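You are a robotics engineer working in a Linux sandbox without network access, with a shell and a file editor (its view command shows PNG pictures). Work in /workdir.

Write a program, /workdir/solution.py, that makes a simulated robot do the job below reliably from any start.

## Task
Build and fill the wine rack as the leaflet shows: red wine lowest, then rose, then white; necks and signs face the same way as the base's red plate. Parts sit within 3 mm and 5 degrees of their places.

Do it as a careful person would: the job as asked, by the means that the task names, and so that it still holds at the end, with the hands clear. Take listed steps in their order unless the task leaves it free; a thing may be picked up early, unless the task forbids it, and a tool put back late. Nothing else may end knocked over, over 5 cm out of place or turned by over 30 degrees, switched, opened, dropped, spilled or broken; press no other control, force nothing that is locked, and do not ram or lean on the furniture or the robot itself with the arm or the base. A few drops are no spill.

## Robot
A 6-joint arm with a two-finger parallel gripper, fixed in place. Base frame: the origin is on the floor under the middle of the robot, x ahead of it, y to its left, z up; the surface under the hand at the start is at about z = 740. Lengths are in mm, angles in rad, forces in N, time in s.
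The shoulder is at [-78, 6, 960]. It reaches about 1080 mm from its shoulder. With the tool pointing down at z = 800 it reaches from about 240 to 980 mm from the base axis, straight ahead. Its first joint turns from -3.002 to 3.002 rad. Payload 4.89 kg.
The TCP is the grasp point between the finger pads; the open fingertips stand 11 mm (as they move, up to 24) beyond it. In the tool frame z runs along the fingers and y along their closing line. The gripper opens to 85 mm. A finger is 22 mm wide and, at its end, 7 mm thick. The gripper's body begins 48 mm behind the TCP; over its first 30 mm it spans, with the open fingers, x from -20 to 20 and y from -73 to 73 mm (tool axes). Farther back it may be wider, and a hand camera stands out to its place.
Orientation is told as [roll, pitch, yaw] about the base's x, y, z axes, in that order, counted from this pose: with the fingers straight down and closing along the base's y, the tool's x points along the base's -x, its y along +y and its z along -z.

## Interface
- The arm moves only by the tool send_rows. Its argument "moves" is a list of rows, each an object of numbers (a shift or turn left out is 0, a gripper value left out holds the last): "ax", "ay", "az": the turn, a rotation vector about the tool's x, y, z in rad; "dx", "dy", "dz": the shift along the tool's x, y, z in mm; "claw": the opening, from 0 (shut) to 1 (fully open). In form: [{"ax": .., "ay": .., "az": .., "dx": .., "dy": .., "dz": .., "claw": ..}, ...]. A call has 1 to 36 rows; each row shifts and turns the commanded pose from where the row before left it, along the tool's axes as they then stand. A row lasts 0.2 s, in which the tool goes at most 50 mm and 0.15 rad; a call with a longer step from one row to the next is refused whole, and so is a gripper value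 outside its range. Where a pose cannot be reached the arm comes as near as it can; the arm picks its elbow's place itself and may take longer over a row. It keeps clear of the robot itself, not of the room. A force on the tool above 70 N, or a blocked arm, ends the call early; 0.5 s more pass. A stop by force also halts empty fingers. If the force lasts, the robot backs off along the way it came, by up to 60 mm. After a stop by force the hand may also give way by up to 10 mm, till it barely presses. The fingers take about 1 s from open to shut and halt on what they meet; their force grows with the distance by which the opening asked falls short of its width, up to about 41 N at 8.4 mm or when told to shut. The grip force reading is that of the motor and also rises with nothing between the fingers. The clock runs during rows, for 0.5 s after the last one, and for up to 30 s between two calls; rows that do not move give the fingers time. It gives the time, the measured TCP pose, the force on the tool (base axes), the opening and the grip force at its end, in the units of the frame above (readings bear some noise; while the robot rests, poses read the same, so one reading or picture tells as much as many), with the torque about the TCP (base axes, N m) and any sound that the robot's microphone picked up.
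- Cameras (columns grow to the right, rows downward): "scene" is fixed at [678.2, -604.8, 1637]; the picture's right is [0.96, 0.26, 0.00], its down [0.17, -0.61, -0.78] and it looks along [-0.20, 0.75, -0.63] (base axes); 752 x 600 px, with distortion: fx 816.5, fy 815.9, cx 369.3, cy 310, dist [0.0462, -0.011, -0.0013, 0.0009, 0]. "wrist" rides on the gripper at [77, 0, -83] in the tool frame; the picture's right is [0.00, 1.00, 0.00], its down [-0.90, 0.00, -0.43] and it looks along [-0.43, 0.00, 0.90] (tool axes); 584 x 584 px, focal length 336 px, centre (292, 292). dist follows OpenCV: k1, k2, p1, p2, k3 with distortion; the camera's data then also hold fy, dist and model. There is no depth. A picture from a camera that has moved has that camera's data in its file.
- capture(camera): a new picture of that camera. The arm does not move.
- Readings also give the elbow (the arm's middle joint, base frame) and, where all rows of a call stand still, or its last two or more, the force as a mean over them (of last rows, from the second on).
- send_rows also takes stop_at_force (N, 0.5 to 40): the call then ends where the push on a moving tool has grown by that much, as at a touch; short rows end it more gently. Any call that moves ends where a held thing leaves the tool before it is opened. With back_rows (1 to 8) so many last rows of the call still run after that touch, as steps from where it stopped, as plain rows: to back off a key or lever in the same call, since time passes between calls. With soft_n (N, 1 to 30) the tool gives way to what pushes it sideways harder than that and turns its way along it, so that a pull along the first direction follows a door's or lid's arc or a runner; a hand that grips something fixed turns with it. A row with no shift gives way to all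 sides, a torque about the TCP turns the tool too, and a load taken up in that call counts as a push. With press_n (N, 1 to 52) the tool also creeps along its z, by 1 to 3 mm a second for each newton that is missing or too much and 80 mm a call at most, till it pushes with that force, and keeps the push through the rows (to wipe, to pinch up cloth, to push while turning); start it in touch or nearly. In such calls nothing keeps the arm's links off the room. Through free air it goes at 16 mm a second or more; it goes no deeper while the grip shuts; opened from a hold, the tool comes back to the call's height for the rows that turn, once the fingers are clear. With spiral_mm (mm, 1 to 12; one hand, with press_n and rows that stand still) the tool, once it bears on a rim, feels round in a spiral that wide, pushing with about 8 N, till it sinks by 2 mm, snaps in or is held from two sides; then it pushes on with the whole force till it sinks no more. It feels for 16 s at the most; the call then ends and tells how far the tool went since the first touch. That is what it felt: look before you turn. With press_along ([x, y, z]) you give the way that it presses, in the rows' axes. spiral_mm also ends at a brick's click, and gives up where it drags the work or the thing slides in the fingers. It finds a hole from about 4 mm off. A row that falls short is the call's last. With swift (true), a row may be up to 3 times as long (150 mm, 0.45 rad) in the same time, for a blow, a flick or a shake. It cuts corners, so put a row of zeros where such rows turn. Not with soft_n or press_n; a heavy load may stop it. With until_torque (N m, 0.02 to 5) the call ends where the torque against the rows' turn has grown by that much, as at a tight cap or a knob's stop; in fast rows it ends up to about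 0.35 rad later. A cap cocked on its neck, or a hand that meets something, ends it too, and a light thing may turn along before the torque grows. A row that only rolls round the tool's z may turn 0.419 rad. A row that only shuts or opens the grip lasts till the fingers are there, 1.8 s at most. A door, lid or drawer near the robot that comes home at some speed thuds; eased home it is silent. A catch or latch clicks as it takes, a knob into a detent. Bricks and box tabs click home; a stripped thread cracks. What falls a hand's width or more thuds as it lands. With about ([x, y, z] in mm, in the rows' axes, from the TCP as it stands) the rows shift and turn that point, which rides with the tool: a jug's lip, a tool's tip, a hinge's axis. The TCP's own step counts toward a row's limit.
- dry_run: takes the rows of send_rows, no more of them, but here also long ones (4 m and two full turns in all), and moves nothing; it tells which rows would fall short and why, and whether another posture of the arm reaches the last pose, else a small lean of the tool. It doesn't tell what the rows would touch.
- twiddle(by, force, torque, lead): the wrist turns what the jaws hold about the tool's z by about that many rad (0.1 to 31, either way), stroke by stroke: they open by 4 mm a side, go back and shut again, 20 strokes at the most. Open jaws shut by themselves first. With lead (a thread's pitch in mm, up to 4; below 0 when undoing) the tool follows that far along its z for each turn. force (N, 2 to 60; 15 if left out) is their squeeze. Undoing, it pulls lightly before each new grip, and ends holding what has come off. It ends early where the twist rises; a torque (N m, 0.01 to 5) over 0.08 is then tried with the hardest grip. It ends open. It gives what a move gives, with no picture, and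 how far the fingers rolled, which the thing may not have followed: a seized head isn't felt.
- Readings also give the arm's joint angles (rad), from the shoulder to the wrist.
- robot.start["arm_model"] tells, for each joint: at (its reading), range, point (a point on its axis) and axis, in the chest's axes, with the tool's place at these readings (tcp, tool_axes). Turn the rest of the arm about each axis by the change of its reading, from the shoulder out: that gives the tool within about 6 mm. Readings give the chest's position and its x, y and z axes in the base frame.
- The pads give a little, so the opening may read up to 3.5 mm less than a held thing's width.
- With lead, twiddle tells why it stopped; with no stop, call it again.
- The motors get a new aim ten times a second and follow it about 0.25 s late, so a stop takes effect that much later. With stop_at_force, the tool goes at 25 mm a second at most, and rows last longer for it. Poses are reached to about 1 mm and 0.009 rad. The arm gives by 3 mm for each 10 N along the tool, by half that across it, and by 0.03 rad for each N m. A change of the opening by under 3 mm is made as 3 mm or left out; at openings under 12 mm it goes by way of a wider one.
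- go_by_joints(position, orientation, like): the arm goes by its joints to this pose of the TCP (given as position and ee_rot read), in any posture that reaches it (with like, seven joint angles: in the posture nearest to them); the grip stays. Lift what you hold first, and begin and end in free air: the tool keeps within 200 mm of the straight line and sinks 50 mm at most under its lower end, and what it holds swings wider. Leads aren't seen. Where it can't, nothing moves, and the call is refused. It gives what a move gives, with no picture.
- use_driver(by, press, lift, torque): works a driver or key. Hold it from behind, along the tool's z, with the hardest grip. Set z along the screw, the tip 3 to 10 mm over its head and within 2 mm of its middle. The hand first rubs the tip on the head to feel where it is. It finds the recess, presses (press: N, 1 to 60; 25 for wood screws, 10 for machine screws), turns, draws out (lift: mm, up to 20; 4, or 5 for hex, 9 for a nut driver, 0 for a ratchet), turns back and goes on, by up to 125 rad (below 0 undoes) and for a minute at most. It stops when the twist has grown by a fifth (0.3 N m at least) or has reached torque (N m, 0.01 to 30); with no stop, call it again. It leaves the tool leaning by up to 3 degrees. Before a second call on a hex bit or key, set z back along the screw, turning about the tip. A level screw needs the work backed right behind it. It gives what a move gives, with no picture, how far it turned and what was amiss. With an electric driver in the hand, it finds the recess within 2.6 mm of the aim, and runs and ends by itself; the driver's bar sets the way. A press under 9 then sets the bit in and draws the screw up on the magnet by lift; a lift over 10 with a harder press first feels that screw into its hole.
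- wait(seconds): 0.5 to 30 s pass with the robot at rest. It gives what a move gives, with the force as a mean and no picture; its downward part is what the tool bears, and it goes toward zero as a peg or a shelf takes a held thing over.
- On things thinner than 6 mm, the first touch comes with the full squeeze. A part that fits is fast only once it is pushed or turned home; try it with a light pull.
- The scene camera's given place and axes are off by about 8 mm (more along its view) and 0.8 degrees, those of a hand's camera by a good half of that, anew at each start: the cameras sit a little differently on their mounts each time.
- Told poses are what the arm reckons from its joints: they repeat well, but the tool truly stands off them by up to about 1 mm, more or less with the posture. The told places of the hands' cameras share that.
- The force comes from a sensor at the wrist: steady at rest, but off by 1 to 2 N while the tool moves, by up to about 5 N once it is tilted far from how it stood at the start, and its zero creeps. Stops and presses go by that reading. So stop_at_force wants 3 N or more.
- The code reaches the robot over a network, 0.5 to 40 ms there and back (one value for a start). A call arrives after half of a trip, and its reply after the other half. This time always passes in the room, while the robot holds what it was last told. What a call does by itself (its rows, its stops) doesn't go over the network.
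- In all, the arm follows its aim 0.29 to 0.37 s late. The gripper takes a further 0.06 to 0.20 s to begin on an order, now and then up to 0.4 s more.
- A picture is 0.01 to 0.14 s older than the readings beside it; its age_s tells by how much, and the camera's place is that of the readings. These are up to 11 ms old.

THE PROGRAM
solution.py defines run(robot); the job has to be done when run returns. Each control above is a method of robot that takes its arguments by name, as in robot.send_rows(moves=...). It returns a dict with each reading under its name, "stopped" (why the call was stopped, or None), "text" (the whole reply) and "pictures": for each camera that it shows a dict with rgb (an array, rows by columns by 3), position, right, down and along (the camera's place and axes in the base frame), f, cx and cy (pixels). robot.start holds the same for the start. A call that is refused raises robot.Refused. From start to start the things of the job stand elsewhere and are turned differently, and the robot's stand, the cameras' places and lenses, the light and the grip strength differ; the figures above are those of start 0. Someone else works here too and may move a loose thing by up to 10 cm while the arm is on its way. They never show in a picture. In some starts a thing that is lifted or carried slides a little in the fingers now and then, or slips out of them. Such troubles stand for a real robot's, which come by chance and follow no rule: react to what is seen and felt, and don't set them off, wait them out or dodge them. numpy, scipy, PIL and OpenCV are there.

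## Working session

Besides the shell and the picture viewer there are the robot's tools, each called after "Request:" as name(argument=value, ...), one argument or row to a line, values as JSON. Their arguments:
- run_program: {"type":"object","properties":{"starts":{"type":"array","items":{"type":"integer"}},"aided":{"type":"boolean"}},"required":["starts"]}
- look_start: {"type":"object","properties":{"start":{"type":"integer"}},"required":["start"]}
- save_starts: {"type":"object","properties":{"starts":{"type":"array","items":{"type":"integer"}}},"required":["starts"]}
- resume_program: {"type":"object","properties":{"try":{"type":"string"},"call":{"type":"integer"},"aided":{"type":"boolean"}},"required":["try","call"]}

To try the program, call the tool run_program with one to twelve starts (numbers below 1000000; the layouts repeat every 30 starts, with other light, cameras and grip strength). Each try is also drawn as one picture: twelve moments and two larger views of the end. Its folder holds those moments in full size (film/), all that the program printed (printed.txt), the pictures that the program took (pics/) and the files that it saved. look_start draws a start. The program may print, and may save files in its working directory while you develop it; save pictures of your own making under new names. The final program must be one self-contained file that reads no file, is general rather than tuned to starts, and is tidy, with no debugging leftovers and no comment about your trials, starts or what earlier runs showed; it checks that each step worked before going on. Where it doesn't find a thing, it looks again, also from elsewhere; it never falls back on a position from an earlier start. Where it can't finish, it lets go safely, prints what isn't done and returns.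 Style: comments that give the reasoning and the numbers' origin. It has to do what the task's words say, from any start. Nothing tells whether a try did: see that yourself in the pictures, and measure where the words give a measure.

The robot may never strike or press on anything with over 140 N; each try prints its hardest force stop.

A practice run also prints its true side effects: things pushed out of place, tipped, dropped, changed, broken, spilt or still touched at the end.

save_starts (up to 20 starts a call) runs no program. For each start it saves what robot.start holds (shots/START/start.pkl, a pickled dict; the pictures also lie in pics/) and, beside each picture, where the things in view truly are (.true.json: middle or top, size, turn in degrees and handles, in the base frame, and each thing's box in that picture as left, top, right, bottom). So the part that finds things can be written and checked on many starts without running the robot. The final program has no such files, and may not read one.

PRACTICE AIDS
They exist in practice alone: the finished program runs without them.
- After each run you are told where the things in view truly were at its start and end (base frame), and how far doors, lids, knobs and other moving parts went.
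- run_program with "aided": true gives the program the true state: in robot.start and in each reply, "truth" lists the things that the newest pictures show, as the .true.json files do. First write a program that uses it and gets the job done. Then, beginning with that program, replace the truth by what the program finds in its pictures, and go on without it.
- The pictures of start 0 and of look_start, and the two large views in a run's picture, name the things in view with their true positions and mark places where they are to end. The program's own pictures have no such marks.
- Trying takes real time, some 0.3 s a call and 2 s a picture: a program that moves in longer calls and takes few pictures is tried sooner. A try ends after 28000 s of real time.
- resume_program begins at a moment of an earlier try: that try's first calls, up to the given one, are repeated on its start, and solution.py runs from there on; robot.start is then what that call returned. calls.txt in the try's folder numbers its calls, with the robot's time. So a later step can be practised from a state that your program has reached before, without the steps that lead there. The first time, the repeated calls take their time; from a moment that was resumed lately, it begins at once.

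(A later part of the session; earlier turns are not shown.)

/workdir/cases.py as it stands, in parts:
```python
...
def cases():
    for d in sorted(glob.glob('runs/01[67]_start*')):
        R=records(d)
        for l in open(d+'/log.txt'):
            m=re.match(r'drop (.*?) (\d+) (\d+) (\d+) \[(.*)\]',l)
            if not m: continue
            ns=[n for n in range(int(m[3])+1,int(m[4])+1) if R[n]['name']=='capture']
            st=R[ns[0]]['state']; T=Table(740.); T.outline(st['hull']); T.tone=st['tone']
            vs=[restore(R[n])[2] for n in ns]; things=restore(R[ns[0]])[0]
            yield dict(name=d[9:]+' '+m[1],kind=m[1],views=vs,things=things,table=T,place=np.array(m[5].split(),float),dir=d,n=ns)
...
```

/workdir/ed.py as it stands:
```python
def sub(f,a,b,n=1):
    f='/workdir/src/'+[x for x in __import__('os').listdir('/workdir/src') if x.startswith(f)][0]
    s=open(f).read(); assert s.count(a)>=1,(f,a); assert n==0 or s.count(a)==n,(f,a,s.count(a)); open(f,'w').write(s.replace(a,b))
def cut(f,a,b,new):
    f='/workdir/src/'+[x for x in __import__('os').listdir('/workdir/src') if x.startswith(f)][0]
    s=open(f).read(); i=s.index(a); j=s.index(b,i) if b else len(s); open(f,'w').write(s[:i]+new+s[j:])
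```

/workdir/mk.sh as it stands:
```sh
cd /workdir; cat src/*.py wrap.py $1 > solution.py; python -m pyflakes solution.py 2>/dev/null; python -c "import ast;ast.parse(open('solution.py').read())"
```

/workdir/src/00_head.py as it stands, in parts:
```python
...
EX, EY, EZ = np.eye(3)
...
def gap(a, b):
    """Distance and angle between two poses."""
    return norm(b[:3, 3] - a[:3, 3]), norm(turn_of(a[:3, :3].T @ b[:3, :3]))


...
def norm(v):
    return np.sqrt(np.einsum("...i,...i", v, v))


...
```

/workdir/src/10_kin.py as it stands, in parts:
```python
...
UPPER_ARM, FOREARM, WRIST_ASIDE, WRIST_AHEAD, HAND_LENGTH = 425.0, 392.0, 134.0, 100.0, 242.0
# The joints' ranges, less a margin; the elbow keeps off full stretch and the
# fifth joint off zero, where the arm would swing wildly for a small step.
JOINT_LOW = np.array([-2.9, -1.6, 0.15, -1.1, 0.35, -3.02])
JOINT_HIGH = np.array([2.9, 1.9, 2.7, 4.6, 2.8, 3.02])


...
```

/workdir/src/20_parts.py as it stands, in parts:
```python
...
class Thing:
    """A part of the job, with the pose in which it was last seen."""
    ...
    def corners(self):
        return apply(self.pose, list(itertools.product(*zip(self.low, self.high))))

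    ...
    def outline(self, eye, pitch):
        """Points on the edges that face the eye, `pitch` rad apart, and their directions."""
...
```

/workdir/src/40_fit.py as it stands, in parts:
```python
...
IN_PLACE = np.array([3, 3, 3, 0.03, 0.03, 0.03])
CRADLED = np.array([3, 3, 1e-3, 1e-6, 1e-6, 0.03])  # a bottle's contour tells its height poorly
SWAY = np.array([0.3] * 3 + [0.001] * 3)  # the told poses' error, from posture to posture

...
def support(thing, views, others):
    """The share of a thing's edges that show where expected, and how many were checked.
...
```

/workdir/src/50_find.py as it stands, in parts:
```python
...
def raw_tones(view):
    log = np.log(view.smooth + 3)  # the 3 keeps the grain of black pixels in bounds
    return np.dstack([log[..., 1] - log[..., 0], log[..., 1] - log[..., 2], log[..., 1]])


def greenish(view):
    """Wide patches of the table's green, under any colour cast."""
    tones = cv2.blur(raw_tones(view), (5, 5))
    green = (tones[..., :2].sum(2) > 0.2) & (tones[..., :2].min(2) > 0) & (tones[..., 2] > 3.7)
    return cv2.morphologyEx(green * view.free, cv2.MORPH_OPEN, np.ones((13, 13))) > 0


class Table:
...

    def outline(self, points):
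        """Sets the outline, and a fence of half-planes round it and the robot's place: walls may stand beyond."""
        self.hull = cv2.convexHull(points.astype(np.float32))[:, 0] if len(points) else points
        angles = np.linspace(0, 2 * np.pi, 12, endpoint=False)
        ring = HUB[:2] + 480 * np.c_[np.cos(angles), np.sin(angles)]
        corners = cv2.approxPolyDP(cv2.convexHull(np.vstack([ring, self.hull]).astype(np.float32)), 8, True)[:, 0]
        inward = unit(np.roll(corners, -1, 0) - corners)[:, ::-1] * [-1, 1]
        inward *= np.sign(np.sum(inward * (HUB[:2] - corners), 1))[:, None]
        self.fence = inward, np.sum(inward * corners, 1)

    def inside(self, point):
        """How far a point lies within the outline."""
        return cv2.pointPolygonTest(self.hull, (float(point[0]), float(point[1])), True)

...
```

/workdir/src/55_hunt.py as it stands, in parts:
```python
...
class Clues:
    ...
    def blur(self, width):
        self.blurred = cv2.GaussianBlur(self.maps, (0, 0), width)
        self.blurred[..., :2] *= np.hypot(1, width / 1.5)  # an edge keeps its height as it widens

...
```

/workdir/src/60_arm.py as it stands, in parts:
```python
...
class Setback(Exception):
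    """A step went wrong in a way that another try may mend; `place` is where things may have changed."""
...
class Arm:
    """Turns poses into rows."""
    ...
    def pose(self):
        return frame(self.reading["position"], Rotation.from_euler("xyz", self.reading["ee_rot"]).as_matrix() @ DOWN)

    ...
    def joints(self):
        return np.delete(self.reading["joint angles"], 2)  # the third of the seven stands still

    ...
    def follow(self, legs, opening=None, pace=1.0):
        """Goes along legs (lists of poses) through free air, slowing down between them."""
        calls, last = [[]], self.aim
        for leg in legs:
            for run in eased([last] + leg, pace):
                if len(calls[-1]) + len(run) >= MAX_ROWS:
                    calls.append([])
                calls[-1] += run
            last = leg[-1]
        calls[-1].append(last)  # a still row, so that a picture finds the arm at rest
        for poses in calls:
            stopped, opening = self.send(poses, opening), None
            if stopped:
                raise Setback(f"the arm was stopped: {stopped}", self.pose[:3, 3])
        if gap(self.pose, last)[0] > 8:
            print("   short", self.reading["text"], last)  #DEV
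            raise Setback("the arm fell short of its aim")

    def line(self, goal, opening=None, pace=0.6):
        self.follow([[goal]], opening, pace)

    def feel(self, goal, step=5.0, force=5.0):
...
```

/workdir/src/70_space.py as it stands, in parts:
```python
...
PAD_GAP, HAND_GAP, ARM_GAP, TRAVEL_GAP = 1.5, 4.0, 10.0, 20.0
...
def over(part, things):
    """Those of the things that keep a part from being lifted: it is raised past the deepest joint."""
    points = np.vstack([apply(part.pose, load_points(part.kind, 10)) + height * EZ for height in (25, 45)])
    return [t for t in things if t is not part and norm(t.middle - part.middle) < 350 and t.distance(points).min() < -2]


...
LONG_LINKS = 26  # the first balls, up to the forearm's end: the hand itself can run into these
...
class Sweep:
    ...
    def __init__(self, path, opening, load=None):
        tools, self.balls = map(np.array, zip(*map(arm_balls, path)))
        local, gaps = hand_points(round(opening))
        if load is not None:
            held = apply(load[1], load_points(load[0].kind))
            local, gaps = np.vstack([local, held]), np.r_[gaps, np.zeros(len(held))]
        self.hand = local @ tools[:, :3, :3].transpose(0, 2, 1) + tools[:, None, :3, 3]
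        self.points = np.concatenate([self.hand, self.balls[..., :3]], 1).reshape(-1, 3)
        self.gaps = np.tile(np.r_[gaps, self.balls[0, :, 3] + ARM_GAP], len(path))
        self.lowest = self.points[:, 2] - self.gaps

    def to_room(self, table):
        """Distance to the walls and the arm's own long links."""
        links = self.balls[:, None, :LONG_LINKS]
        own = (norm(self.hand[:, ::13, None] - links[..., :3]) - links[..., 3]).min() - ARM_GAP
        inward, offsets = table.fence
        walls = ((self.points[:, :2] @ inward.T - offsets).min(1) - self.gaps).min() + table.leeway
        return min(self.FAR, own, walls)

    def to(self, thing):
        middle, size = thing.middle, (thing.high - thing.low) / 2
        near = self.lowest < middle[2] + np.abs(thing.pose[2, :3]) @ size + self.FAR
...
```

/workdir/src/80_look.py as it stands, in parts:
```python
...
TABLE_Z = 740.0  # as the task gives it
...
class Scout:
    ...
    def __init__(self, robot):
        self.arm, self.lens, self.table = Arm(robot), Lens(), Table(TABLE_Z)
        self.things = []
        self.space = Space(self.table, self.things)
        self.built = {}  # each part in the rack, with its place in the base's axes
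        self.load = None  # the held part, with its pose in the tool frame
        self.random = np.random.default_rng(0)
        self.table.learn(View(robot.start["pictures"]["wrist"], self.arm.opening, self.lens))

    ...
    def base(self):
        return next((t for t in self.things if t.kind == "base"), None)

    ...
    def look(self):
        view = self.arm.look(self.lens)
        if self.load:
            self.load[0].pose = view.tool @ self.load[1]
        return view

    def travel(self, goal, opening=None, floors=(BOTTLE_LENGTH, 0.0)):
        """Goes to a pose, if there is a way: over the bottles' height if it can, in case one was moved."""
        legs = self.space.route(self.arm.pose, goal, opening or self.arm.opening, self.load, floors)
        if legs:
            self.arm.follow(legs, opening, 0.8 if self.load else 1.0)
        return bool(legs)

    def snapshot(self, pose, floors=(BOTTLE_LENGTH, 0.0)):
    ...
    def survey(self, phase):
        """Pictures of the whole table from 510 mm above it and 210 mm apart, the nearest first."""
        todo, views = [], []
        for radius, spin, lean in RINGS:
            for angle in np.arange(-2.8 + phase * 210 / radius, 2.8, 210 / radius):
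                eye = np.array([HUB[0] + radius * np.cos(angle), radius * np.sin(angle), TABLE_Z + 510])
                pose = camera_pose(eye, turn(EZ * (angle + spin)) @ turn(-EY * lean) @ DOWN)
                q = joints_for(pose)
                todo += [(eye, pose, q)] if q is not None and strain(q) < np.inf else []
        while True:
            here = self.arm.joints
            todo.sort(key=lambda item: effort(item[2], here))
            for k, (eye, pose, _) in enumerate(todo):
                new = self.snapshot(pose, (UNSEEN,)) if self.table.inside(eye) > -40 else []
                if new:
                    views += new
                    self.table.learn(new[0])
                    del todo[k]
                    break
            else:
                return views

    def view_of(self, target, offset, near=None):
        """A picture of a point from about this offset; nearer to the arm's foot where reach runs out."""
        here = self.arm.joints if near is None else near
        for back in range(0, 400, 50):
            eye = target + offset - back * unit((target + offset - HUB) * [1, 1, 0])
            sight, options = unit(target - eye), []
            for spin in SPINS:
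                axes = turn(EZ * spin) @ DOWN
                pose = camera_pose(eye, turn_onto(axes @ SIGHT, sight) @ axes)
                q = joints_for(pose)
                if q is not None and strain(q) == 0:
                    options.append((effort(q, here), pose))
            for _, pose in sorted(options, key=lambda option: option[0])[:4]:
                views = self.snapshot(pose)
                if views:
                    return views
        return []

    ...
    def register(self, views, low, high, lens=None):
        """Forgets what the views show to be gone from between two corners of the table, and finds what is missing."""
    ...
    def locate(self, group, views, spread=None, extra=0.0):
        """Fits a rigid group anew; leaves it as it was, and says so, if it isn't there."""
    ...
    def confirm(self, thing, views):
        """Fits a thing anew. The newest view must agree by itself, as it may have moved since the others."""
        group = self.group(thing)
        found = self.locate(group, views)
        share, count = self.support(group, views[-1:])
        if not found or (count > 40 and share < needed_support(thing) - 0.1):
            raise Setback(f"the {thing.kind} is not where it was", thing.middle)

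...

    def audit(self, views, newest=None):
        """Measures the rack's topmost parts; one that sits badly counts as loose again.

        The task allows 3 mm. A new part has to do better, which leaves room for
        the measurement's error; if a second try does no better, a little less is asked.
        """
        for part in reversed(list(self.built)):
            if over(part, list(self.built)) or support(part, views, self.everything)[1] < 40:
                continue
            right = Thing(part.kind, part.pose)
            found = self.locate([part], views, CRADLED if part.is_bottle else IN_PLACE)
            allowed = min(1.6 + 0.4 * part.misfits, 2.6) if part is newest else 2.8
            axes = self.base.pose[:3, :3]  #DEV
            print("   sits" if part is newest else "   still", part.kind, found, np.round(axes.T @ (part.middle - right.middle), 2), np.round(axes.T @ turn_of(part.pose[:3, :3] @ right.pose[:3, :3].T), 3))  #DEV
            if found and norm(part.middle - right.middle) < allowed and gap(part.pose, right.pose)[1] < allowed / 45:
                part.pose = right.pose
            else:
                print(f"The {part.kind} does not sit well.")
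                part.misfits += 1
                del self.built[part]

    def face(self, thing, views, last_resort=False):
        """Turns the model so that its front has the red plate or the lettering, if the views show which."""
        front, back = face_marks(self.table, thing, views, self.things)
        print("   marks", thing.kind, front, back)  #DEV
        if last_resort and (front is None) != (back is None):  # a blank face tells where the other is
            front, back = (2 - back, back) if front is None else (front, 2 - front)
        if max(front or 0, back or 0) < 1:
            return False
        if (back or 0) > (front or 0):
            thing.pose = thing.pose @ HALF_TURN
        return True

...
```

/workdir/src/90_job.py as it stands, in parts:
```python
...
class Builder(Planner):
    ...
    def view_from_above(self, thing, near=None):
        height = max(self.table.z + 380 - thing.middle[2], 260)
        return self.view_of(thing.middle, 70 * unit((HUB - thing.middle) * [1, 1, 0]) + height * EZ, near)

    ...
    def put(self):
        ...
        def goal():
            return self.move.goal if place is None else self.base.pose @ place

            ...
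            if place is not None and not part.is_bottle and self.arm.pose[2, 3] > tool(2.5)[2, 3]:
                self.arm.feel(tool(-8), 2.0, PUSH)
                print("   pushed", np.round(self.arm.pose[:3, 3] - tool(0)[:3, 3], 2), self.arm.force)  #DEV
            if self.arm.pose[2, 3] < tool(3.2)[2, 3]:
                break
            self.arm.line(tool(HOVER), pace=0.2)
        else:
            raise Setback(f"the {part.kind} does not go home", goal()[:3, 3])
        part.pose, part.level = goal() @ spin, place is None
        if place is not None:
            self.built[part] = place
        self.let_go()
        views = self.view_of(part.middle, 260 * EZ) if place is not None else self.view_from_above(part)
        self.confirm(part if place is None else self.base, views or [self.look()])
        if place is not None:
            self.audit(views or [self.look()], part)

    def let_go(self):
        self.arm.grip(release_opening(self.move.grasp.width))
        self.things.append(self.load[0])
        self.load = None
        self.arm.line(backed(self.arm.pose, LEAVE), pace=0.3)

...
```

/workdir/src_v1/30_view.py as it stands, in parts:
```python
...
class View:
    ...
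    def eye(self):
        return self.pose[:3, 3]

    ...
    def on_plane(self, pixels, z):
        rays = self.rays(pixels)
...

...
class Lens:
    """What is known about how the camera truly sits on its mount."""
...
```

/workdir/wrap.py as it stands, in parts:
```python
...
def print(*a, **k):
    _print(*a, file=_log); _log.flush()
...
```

View /workdir/v/a.png

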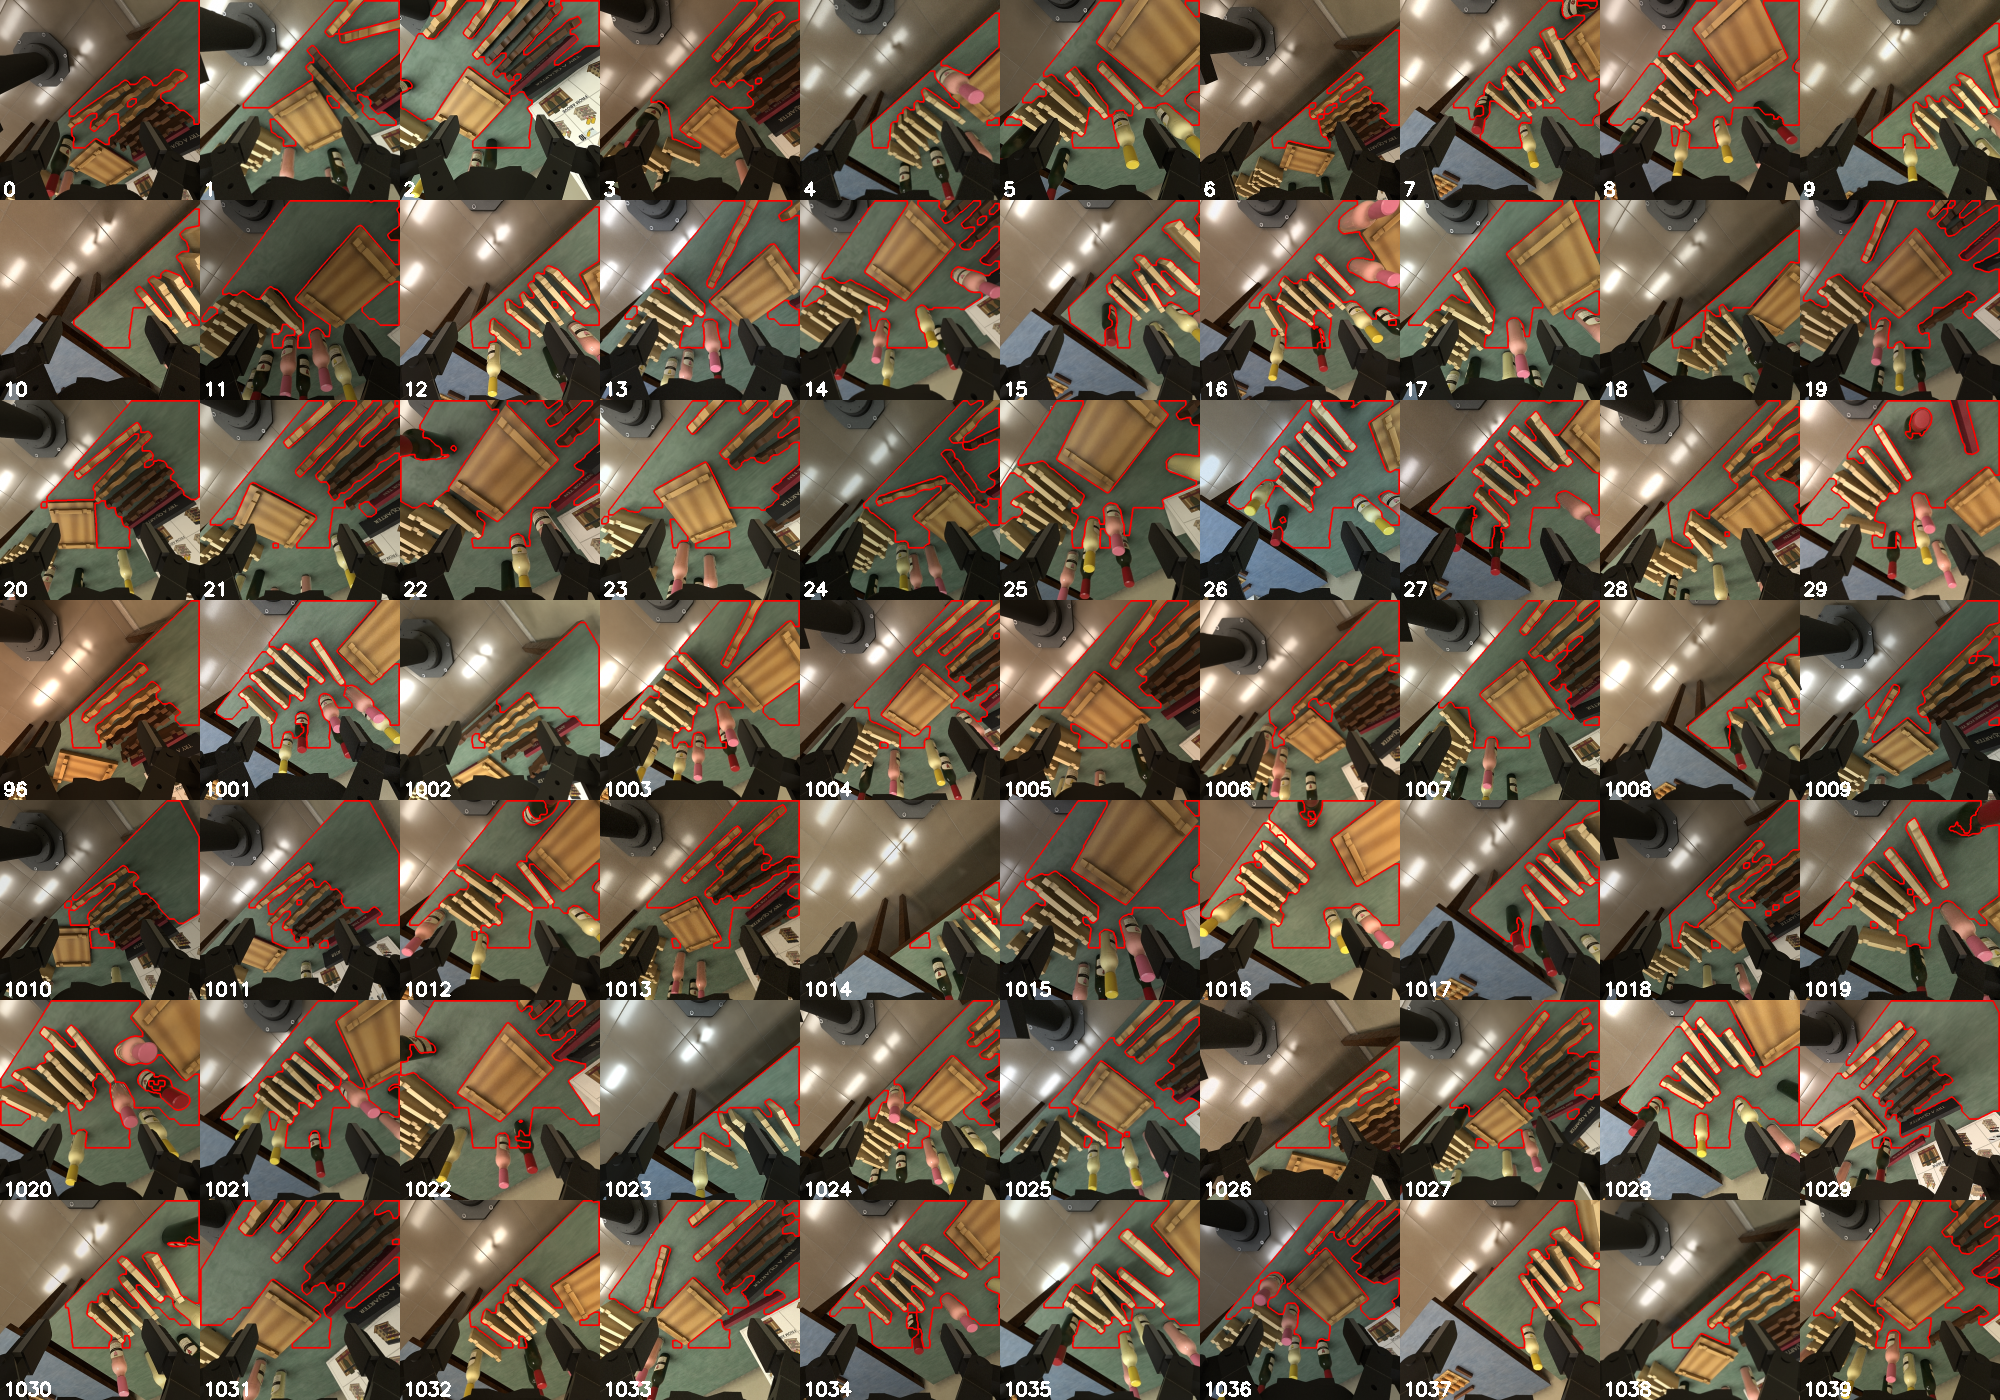

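```bash
cd /workdir && cat > e.py <<'E'
from ed import *
cut('50','def greenish(view):','    def outline(self, points):','''def wide_patches(view, mask):
    return cv2.morphologyEx(mask * view.free, cv2.MORPH_OPEN, np.ones((13, 13))) > 0


class Table:
    """The table top, as far as it has been seen: height, tone and outline."""

    def __init__(self, z, point):
        self.z, self.tone, self.samples = z, None, []
        self.leeway = 0.0  # how far the hand may go beyond the fence
        self.outline(point[:2] + np.eye(3, 2))

    def learn(self, view):
        """A warm or cool cast leaves the sum of the two colour ratios alone, about 0.3 for the green top.

        Wood and walls have a like sum, but are redder by 0.2 or more.
        """
        tones = cv2.blur(raw_tones(view), (5, 5))
        green = wide_patches(view, (tones[..., :2].sum(2) > 0.18) & (tones[..., 0] > -0.15) & (tones[..., 2] > 3.7))
        if green.any():
            usual = np.percentile(tones[green, 0], 80) if self.tone is None else self.tone[0]
            green = wide_patches(view, green & (tones[..., 0] > usual - 0.1))
        green = green[::6, ::6]
        if not green.any():
            return
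        self.samples.append(tones[::6, ::6][green])
        self.tone = np.median(np.vstack(self.samples), 0)
        points = view.on_plane(np.argwhere(green)[:, ::-1] * 6, self.z)[:, :2]
        points = points[norm(points - view.eye[:2]) < 900]  # farther rays graze too flatly
        self.outline(np.vstack([points, self.hull]))

''')
sub('50','''        self.hull = cv2.convexHull(points.astype(np.float32))[:, 0] if len(points) else points
''','''        self.hull = cv2.convexHull(points.astype(np.float32))[:, 0]
''')
sub('80','''        self.arm, self.lens, self.table = Arm(robot), Lens(), Table(TABLE_Z)
''','''        self.arm, self.lens = Arm(robot), Lens()
        self.table = Table(TABLE_Z, self.arm.pose[:3, 3])
''')
sub('80','''if self.table.inside(eye) > -40 else []''','''if self.table.inside(eye) > (-40 if views else -250) else []''')
sub('80','''            if views:
                self.register(views, self.table.hull''','''            if views and self.table.samples:
                self.register(views, self.table.hull''')
# joint limits
sub('10','''# The joints' ranges, less a margin; the elbow keeps off full stretch and the
# fifth joint off zero, where the arm would swing wildly for a small step.
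JOINT_LOW = np.array([-2.9, -1.6, 0.15, -1.1, 0.35, -3.02])
JOINT_HIGH = np.array([2.9, 1.9, 2.7, 4.6, 2.8, 3.02])
''','''# The joints' ranges, cut to where dry_run lets the arm pass its own body. The elbow also keeps
# off full stretch and the fifth joint off zero, where the arm would swing wildly for a small step.
JOINT_LOW = np.array([-1.25, -0.7, 0.15, 0.2, 0.35, -3.02])
JOINT_HIGH = np.array([2.15, 1.9, 2.7, 4.6, 2.54, 3.02])
''')
sub('70','''        self.lowest = self.points[:, 2] - self.gaps

    def to_room(self, table):
        """Distance to the walls and the arm's own long links."""
        links = self.balls[:, None, :LONG_LINKS]
        own = (norm(self.hand[:, ::13, None] - links[..., :3]) - links[..., 3]).min() - ARM_GAP
        inward, offsets = table.fence
        walls = ((self.points[:, :2] @ inward.T - offsets).min(1) - self.gaps).min() + table.leeway
        return min(self.FAR, own, walls)
''','''        self.lowest = self.points[:, 2] - self.gaps
        # By dry_run, the farther the arm turns to the left, the less its body lets it lean back.
        self.behind = min(UPPER_ARM * (q[1] + 0.5 - 0.26 * q[0]) for q in path)

    def to_room(self, table):
        """Distance to the walls, the robot's body and the arm's own long links."""
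        links = self.balls[:, None, :LONG_LINKS]
        own = (norm(self.hand[:, ::13, None] - links[..., :3]) - links[..., 3]).min() - 2 * ARM_GAP
        inward, offsets = table.fence
        walls = ((self.points[:, :2] @ inward.T - offsets).min(1) - self.gaps).min() + table.leeway
        return min(self.FAR, self.behind, own, walls)
''')
sub('60','''        """Goes along legs (lists of poses) through free air, slowing down between them."""''','''        """Goes along legs (lists of poses) through free air, slowing down between them; says if it arrived."""''')
sub('60','''        if gap(self.pose, last)[0] > 8:
            print("   short", self.reading["text"], last)  #DEV
            raise Setback("the arm fell short of its aim")

    def line(self, goal, opening=None, pace=0.6):
        self.follow([[goal]], opening, pace)
''','''            if np.any(np.greater(gap(self.pose, poses[-1]), (6, 0.05))):
                print("SHORT", self.joints.round(2), [line for line in self.reading["text"].split("\\n") if "reach" in line], np.round(gap(self.pose, poses[-1]), 2))  #DEV
                return False
        return True

    def line(self, goal, pace=0.6):
        if not self.follow([[goal]], None, pace):
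            raise Setback("the arm fell short of its aim")
''')
sub('80','''        if legs:
            self.arm.follow(legs, opening, 0.8 if self.load else 1.0)
        return bool(legs)
''','''        return bool(legs) and self.arm.follow(legs, opening, 0.8 if self.load else 1.0)
''')
cut('80','    def audit(self, views, newest=None):','    def face(self','''    def seated(self, part, views, allowed):
        """Whether a part in the rack is down in its notches or cradles, and this near to its place.

        The model keeps the play that it has taken up, so that the next part is aimed by the base and not by it.
        """
        before = part.pose
        if not part.is_bottle:  # on a chamfer it would stand 4 mm high at one end at least
            if not self.locate([part], views, IN_PLACE) or np.abs((part.corners() - Thing(part.kind, before).corners())[:, 2]).max() > 3.2:
                return False
            print("   seat", np.abs((part.corners() - Thing(part.kind, before).corners())[:, 2]).max().round(1))  #DEV
            part.pose = before
        found, right = self.locate([part], views, SEATED), Thing(part.kind, self.base.pose @ self.built[part])
        axes = self.base.pose[:3, :3]  #DEV
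        print("   sits", part.kind, found, np.round(axes.T @ (part.middle - right.middle), 2), round(gap(part.pose, before)[1], 3))  #DEV
        return found and norm(part.middle - right.middle) < allowed and gap(part.pose, before)[1] < 0.05

    def audit(self, views, newest=None):
        """Measures the rack's topmost parts; one that sits badly counts as loose again.

        The task allows 3 mm. A new bottle, which nothing guides along itself, has to do better to
        leave room for the measurement's error; if a second try does no better, a little less is asked.
        """
        for part in reversed(list(self.built)):
            if over(part, list(self.built)) or support(part, views, self.everything)[1] < 40:
                continue
            strict = part is newest and part.is_bottle
            if not self.seated(part, views, min(1.7 + 0.4 * part.misfits, 2.8) if strict else 2.8):
                print(f"The {part.kind} does not sit well.")
                part.misfits += 1
                del self.built[part]

''')
sub('40','''CRADLED = np.array([3, 3, 1e-3, 1e-6, 1e-6, 0.03])  # a bottle's contour tells its height poorly
''','''SEATED = np.array([3, 3, 1e-3, 1e-6, 1e-6, 0.03])
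''')
sub('90','''        part.pose, part.level = goal() @ spin, place is None
        if place is not None:
            self.built[part] = place
        self.let_go()
        views = self.view_of(part.middle, 260 * EZ) if place is not None else self.view_from_above(part)
        self.confirm(part if place is None else self.base, views or [self.look()])
        if place is not None:
            self.audit(views or [self.look()], part)
''','''        part.pose, part.level = goal() @ spin, place is None
        self.let_go()
        if place is None:
            self.confirm(part, self.view_from_above(part) or [self.look()])
        else:
            views = self.view_of(part.middle, 260 * EZ) or [self.look()]
            self.confirm(self.base, views)
            part.pose, self.built[part] = goal() @ spin, place
            self.audit(views, part)
''')
E
python e.py; sed -i 's/Table(740.)/Table(740.,np.array([300.,300.]))/' *.py; grep -n "Table(" *.py | grep -v solution | head -20; grep -n "arm.line(.*opening" src/*.py; cat t10.py; cat fake.py | head -60
```

```text
c5.py:7:        lens,vs=survey_views(d); lens.offset=off; lens.doubt=3; tb=Table(740.,np.array([300.,300.]))
cases.py:10:            st=R[ns[0]]['state']; T=Table(740.,np.array([300.,300.])); T.outline(st['hull']); T.tone=st['tone']
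dev.py:47:    lens.offset,lens.doubt=st['lens']; T=Table(740.,np.array([300.,300.]))
e.py:37:sub('80','''        self.arm, self.lens, self.table = Arm(robot), Lens(), Table(TABLE_Z)
e.py:39:        self.table = Table(TABLE_Z, self.arm.pose[:3, 3])
t6.py:6:    table=Table(740.,np.array([300.,300.]))
t8.py:11:    table=Table(740.,np.array([300.,300.]))
t9.py:7:    table=Table(740.,np.array([300.,300.]))
from fake import *
def setup(s):
    st=pickle.load(open(f'shots/{s%30}/start.pkl','rb')); b=Planner(Fake(st))
    T,hull,off=pickle.load(open(f'lay/{s}.pkl','rb')); b.things+=[Thing(k,p) for k,p in T]; b.table.outline(hull)
    tb=[t for t in true_things(s) if t.kind=='base'][0]; b.base.pose=tb.pose
    return b
def ab(k): return ''.join(w[0] for w in k.split()) if k!='rose wine' else 'pw'
def sim(b):
    t0=time.time(); out=[]; here=shifted(b.arm.pose,[0,0,1160-b.arm.pose[2,3]]); n=0; worst=0; gone=[]
    while True:
        b.arm.reading=dict(position=here[:3,3],ee_rot=Rotation.from_matrix(here[:3,:3]@DOWN).as_euler('xyz'),gripper_width=30)
        steps=b.steps_left()
        if not steps: break
        if not any(t.kind==steps[0][0] for t in b.loose): t=Thing(steps[0][0],b.base.pose@steps[0][1]); b.things.append(t); b.built[t]=steps[0][1]; out.append('-'); continue
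        tag=''; t1=time.time()
        k=len(b.shunned); m=b.choose(steps); k=len(b.shunned)-k; tag=(f'!{k}' if k else '')+('L' if b.table.leeway else '')
        n+=1; worst=max(worst,time.time()-t1)
        if m.cost==np.inf or n>8:
            out.append(ab(steps[0][0])+'FAIL'+tag); part=[t for t in b.loose if t.kind==steps[0][0]][-1]; part.pose=b.base.pose@steps[0][1]; b.built[part]=steps[0][1]; n=0; continue
        part,g=m.part,m.grasp
        leg,sp=b.best_put(part,m.goal,g.held,g.width,b.fixed,b.loose)
        if part is b.base: sp=np.eye(4); tag+=f'({gap(part.pose,m.goal)[0]:.0f})'
        if g is None: part.pose=m.goal; part.level=True; out.append(f'[{ab(part.kind)}>{m.cost:.0f}]'); continue
        here=backed(m.goal@sp@g.held,LEAVE); part.pose=m.goal@sp; part.level=True; part.faced=True; part.moves+=1
        if m.place is not None: b.built[part]=m.place; n=0; out.append(f'{ab(part.kind)}{m.cost:.0f}{tag}')
        else: out.append(f'[{ab(part.kind)}{"" if part.upright else "_" if part.is_bottle else "xyv"[np.abs(part.pose[2,:3]).argmax()]}{m.cost:.0f}{tag}]')
    return ' '.join(out)+f' {time.time()-t0:.0f}s/{worst:.0f}'
if __name__=='__main__':
  for s in map(int,sys.argv[1:]):
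    b=setup(s); print(s,round(norm(b.base.middle[:2]-HUB[:2])),sim(b),flush=True)
from dev import *
class Fake:
    """kinematic stand-in with blank pictures"""
    def __init__(s,st): s.start=st; s.P=frame(st['position'],Rotation.from_euler('xyz',st['ee_rot']).as_matrix()@DOWN); s.t=0; s.w=85.
    def send_rows(s,moves,**k):
        assert 1<=len(moves)<=36
        for m in moves:
            d=np.array([m[k] for k in('dx','dy','dz')]);a=np.array([m[k] for k in('ax','ay','az')])
            assert norm(d)<=50 and norm(a)<=.15,(d,a)
            s.P=s.P@frame(d,turn(a)); s.w=m.get('claw',s.w/85)*85
        s.t+=.2*len(moves)+.5
        return dict(position=s.P[:3,3],ee_rot=Rotation.from_matrix(s.P[:3,:3]@DOWN).as_euler('xyz'),gripper_width=s.w,stopped=None,clock=s.t,contact_force=[0,0,0])
if __name__=='__main__':
  for s in (0,4,12,29):
    st=pickle.load(open(f'shots/{s}/start.pkl','rb')); f=Fake(st); sc=Scout(f)
    lens,views=survey_views(f'runs/009_start{s+30}')
    print(sc.table.hull is not None)
    for v in views: sc.table.learn(v)
    sc.look=lambda:(print(f.P[:3,3].round(),end=' '),views[0])[1]
    t0=time.time(); n=len(sc.survey()); print('\n',n,f.t,time.time()-t0)
```

```bash
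cd /workdir && (python t10.py 30 31 34 40 42 43 46 > o1.txt 2>&1 & python t10.py 49 54 59 64 72 89 > o2.txt 2>&1; wait); cat o1.txt o2.txt; sh mk.sh
```

```text
30 597 or2 dr2 rw3 rw6 sb2 sb2 or2 dr4 pw4 pw4 sb3 sb4 or3 dr2 ww3 ww4 sb3 sb2 bs2 rs3 8s/1
31 524 or2 dr2 rw4 rw4 sb2 sb3 or2 dr2 pw3 pw4 sb3 sb2 [dr7] or12 dr2 ww3 ww4 sb3 sb2 bs2 rs2 9s/2
34 695 or3 dr2 rw10 [rw_13!1] rw3 sb2 sb2 or2 dr3 pw9 pw8 sb2 sb2 [dr8] [bs10] or2 dr2 [rs0] ww9 [ww_12] ww2 sb3 sb2 bs3 rs2 52s/7
40 732 or2 dr2 rw3 rw6 sb2 sb3 or2 dr2 pw3 pw4!1 sb4 sb2 or2 [bs2] dr2 ww3 ww4!1 sb4 sb2 bs2 rs9 8s/1
42 725 or2 dr2 rw9 [rw_13] rw3 sb2 sb2 or7 dr2 pw9 [pw_12] pw2 sb3 sb4 or2 dr2 ww9 - sb2 sb2 bs16 rs2 11s/1
43 662 or2 dr6 rw9 rw10 sb2 sb2 or2 dr3 pw9 pw8 sb2 sb2 or2 dr9 ww9!1 ww7!1 [rs2] sb2 sb2 bs2 rs2 32s/4
46 652 or2 dr2 rw4 rw4 sb2 sb2 or4 dr3 pw3 pw4 sb2 sb3 or2 dr2 ww3 ww4 sb5 [bs9] sb2 bs2 rs13 30s/3
49 571 or2 dr2 rw10 rw9 sb2 sb2 or3 dr2 pw9 pw5 sb2 sb2 or4 dr2 ww9 ww5 sb2 sb2 bs2 rs3 9s/1
54 784 [b0(25)] or2 dr2 rw3!1 rw4 sb2 sb3 or2 dr2 pw9 [ww2] pw4 sb2 sb4 or2 dr2 ww3 - sb8 sb2 bs3 rs3 9s/2
59 884 [rs2] [b2(125)] or2 dr2 rw3 rw5 sb2 sb2 or2 dr3 pw3 pw4 sb2 sb2 or3 dr2 ww4 ww4 sb6 sb2 bs2 rs2 7s/1
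64 695 or3 dr2 rw10!1 [rw_13] rw3 sb2 sb2 or2 dr3 pw9 pw8 sb2 sb2 [bs9] [dr6] or2 dr2 [rs0] ww9 [ww_12] ww3 sb3 sb2 bs2 rs2 52s/6
72 725 or2 dr2 rw9 [rw_13] rw3 sb2 sb2 or7 dr2 pw9 [pw_12] pw2 sb3 sb5 or2 dr2 ww9 [ww_12] ww2 sb2 sb2 bs16 rs2 13s/1
89 884 [rs3] [b2(125)] or2 dr2 rw3 rw6 sb2 sb2 or2 dr3 pw3 pw4 sb2 sb2 or3 dr2 ww4 ww4 sb6 sb2 bs2 rs3 7s/1
```

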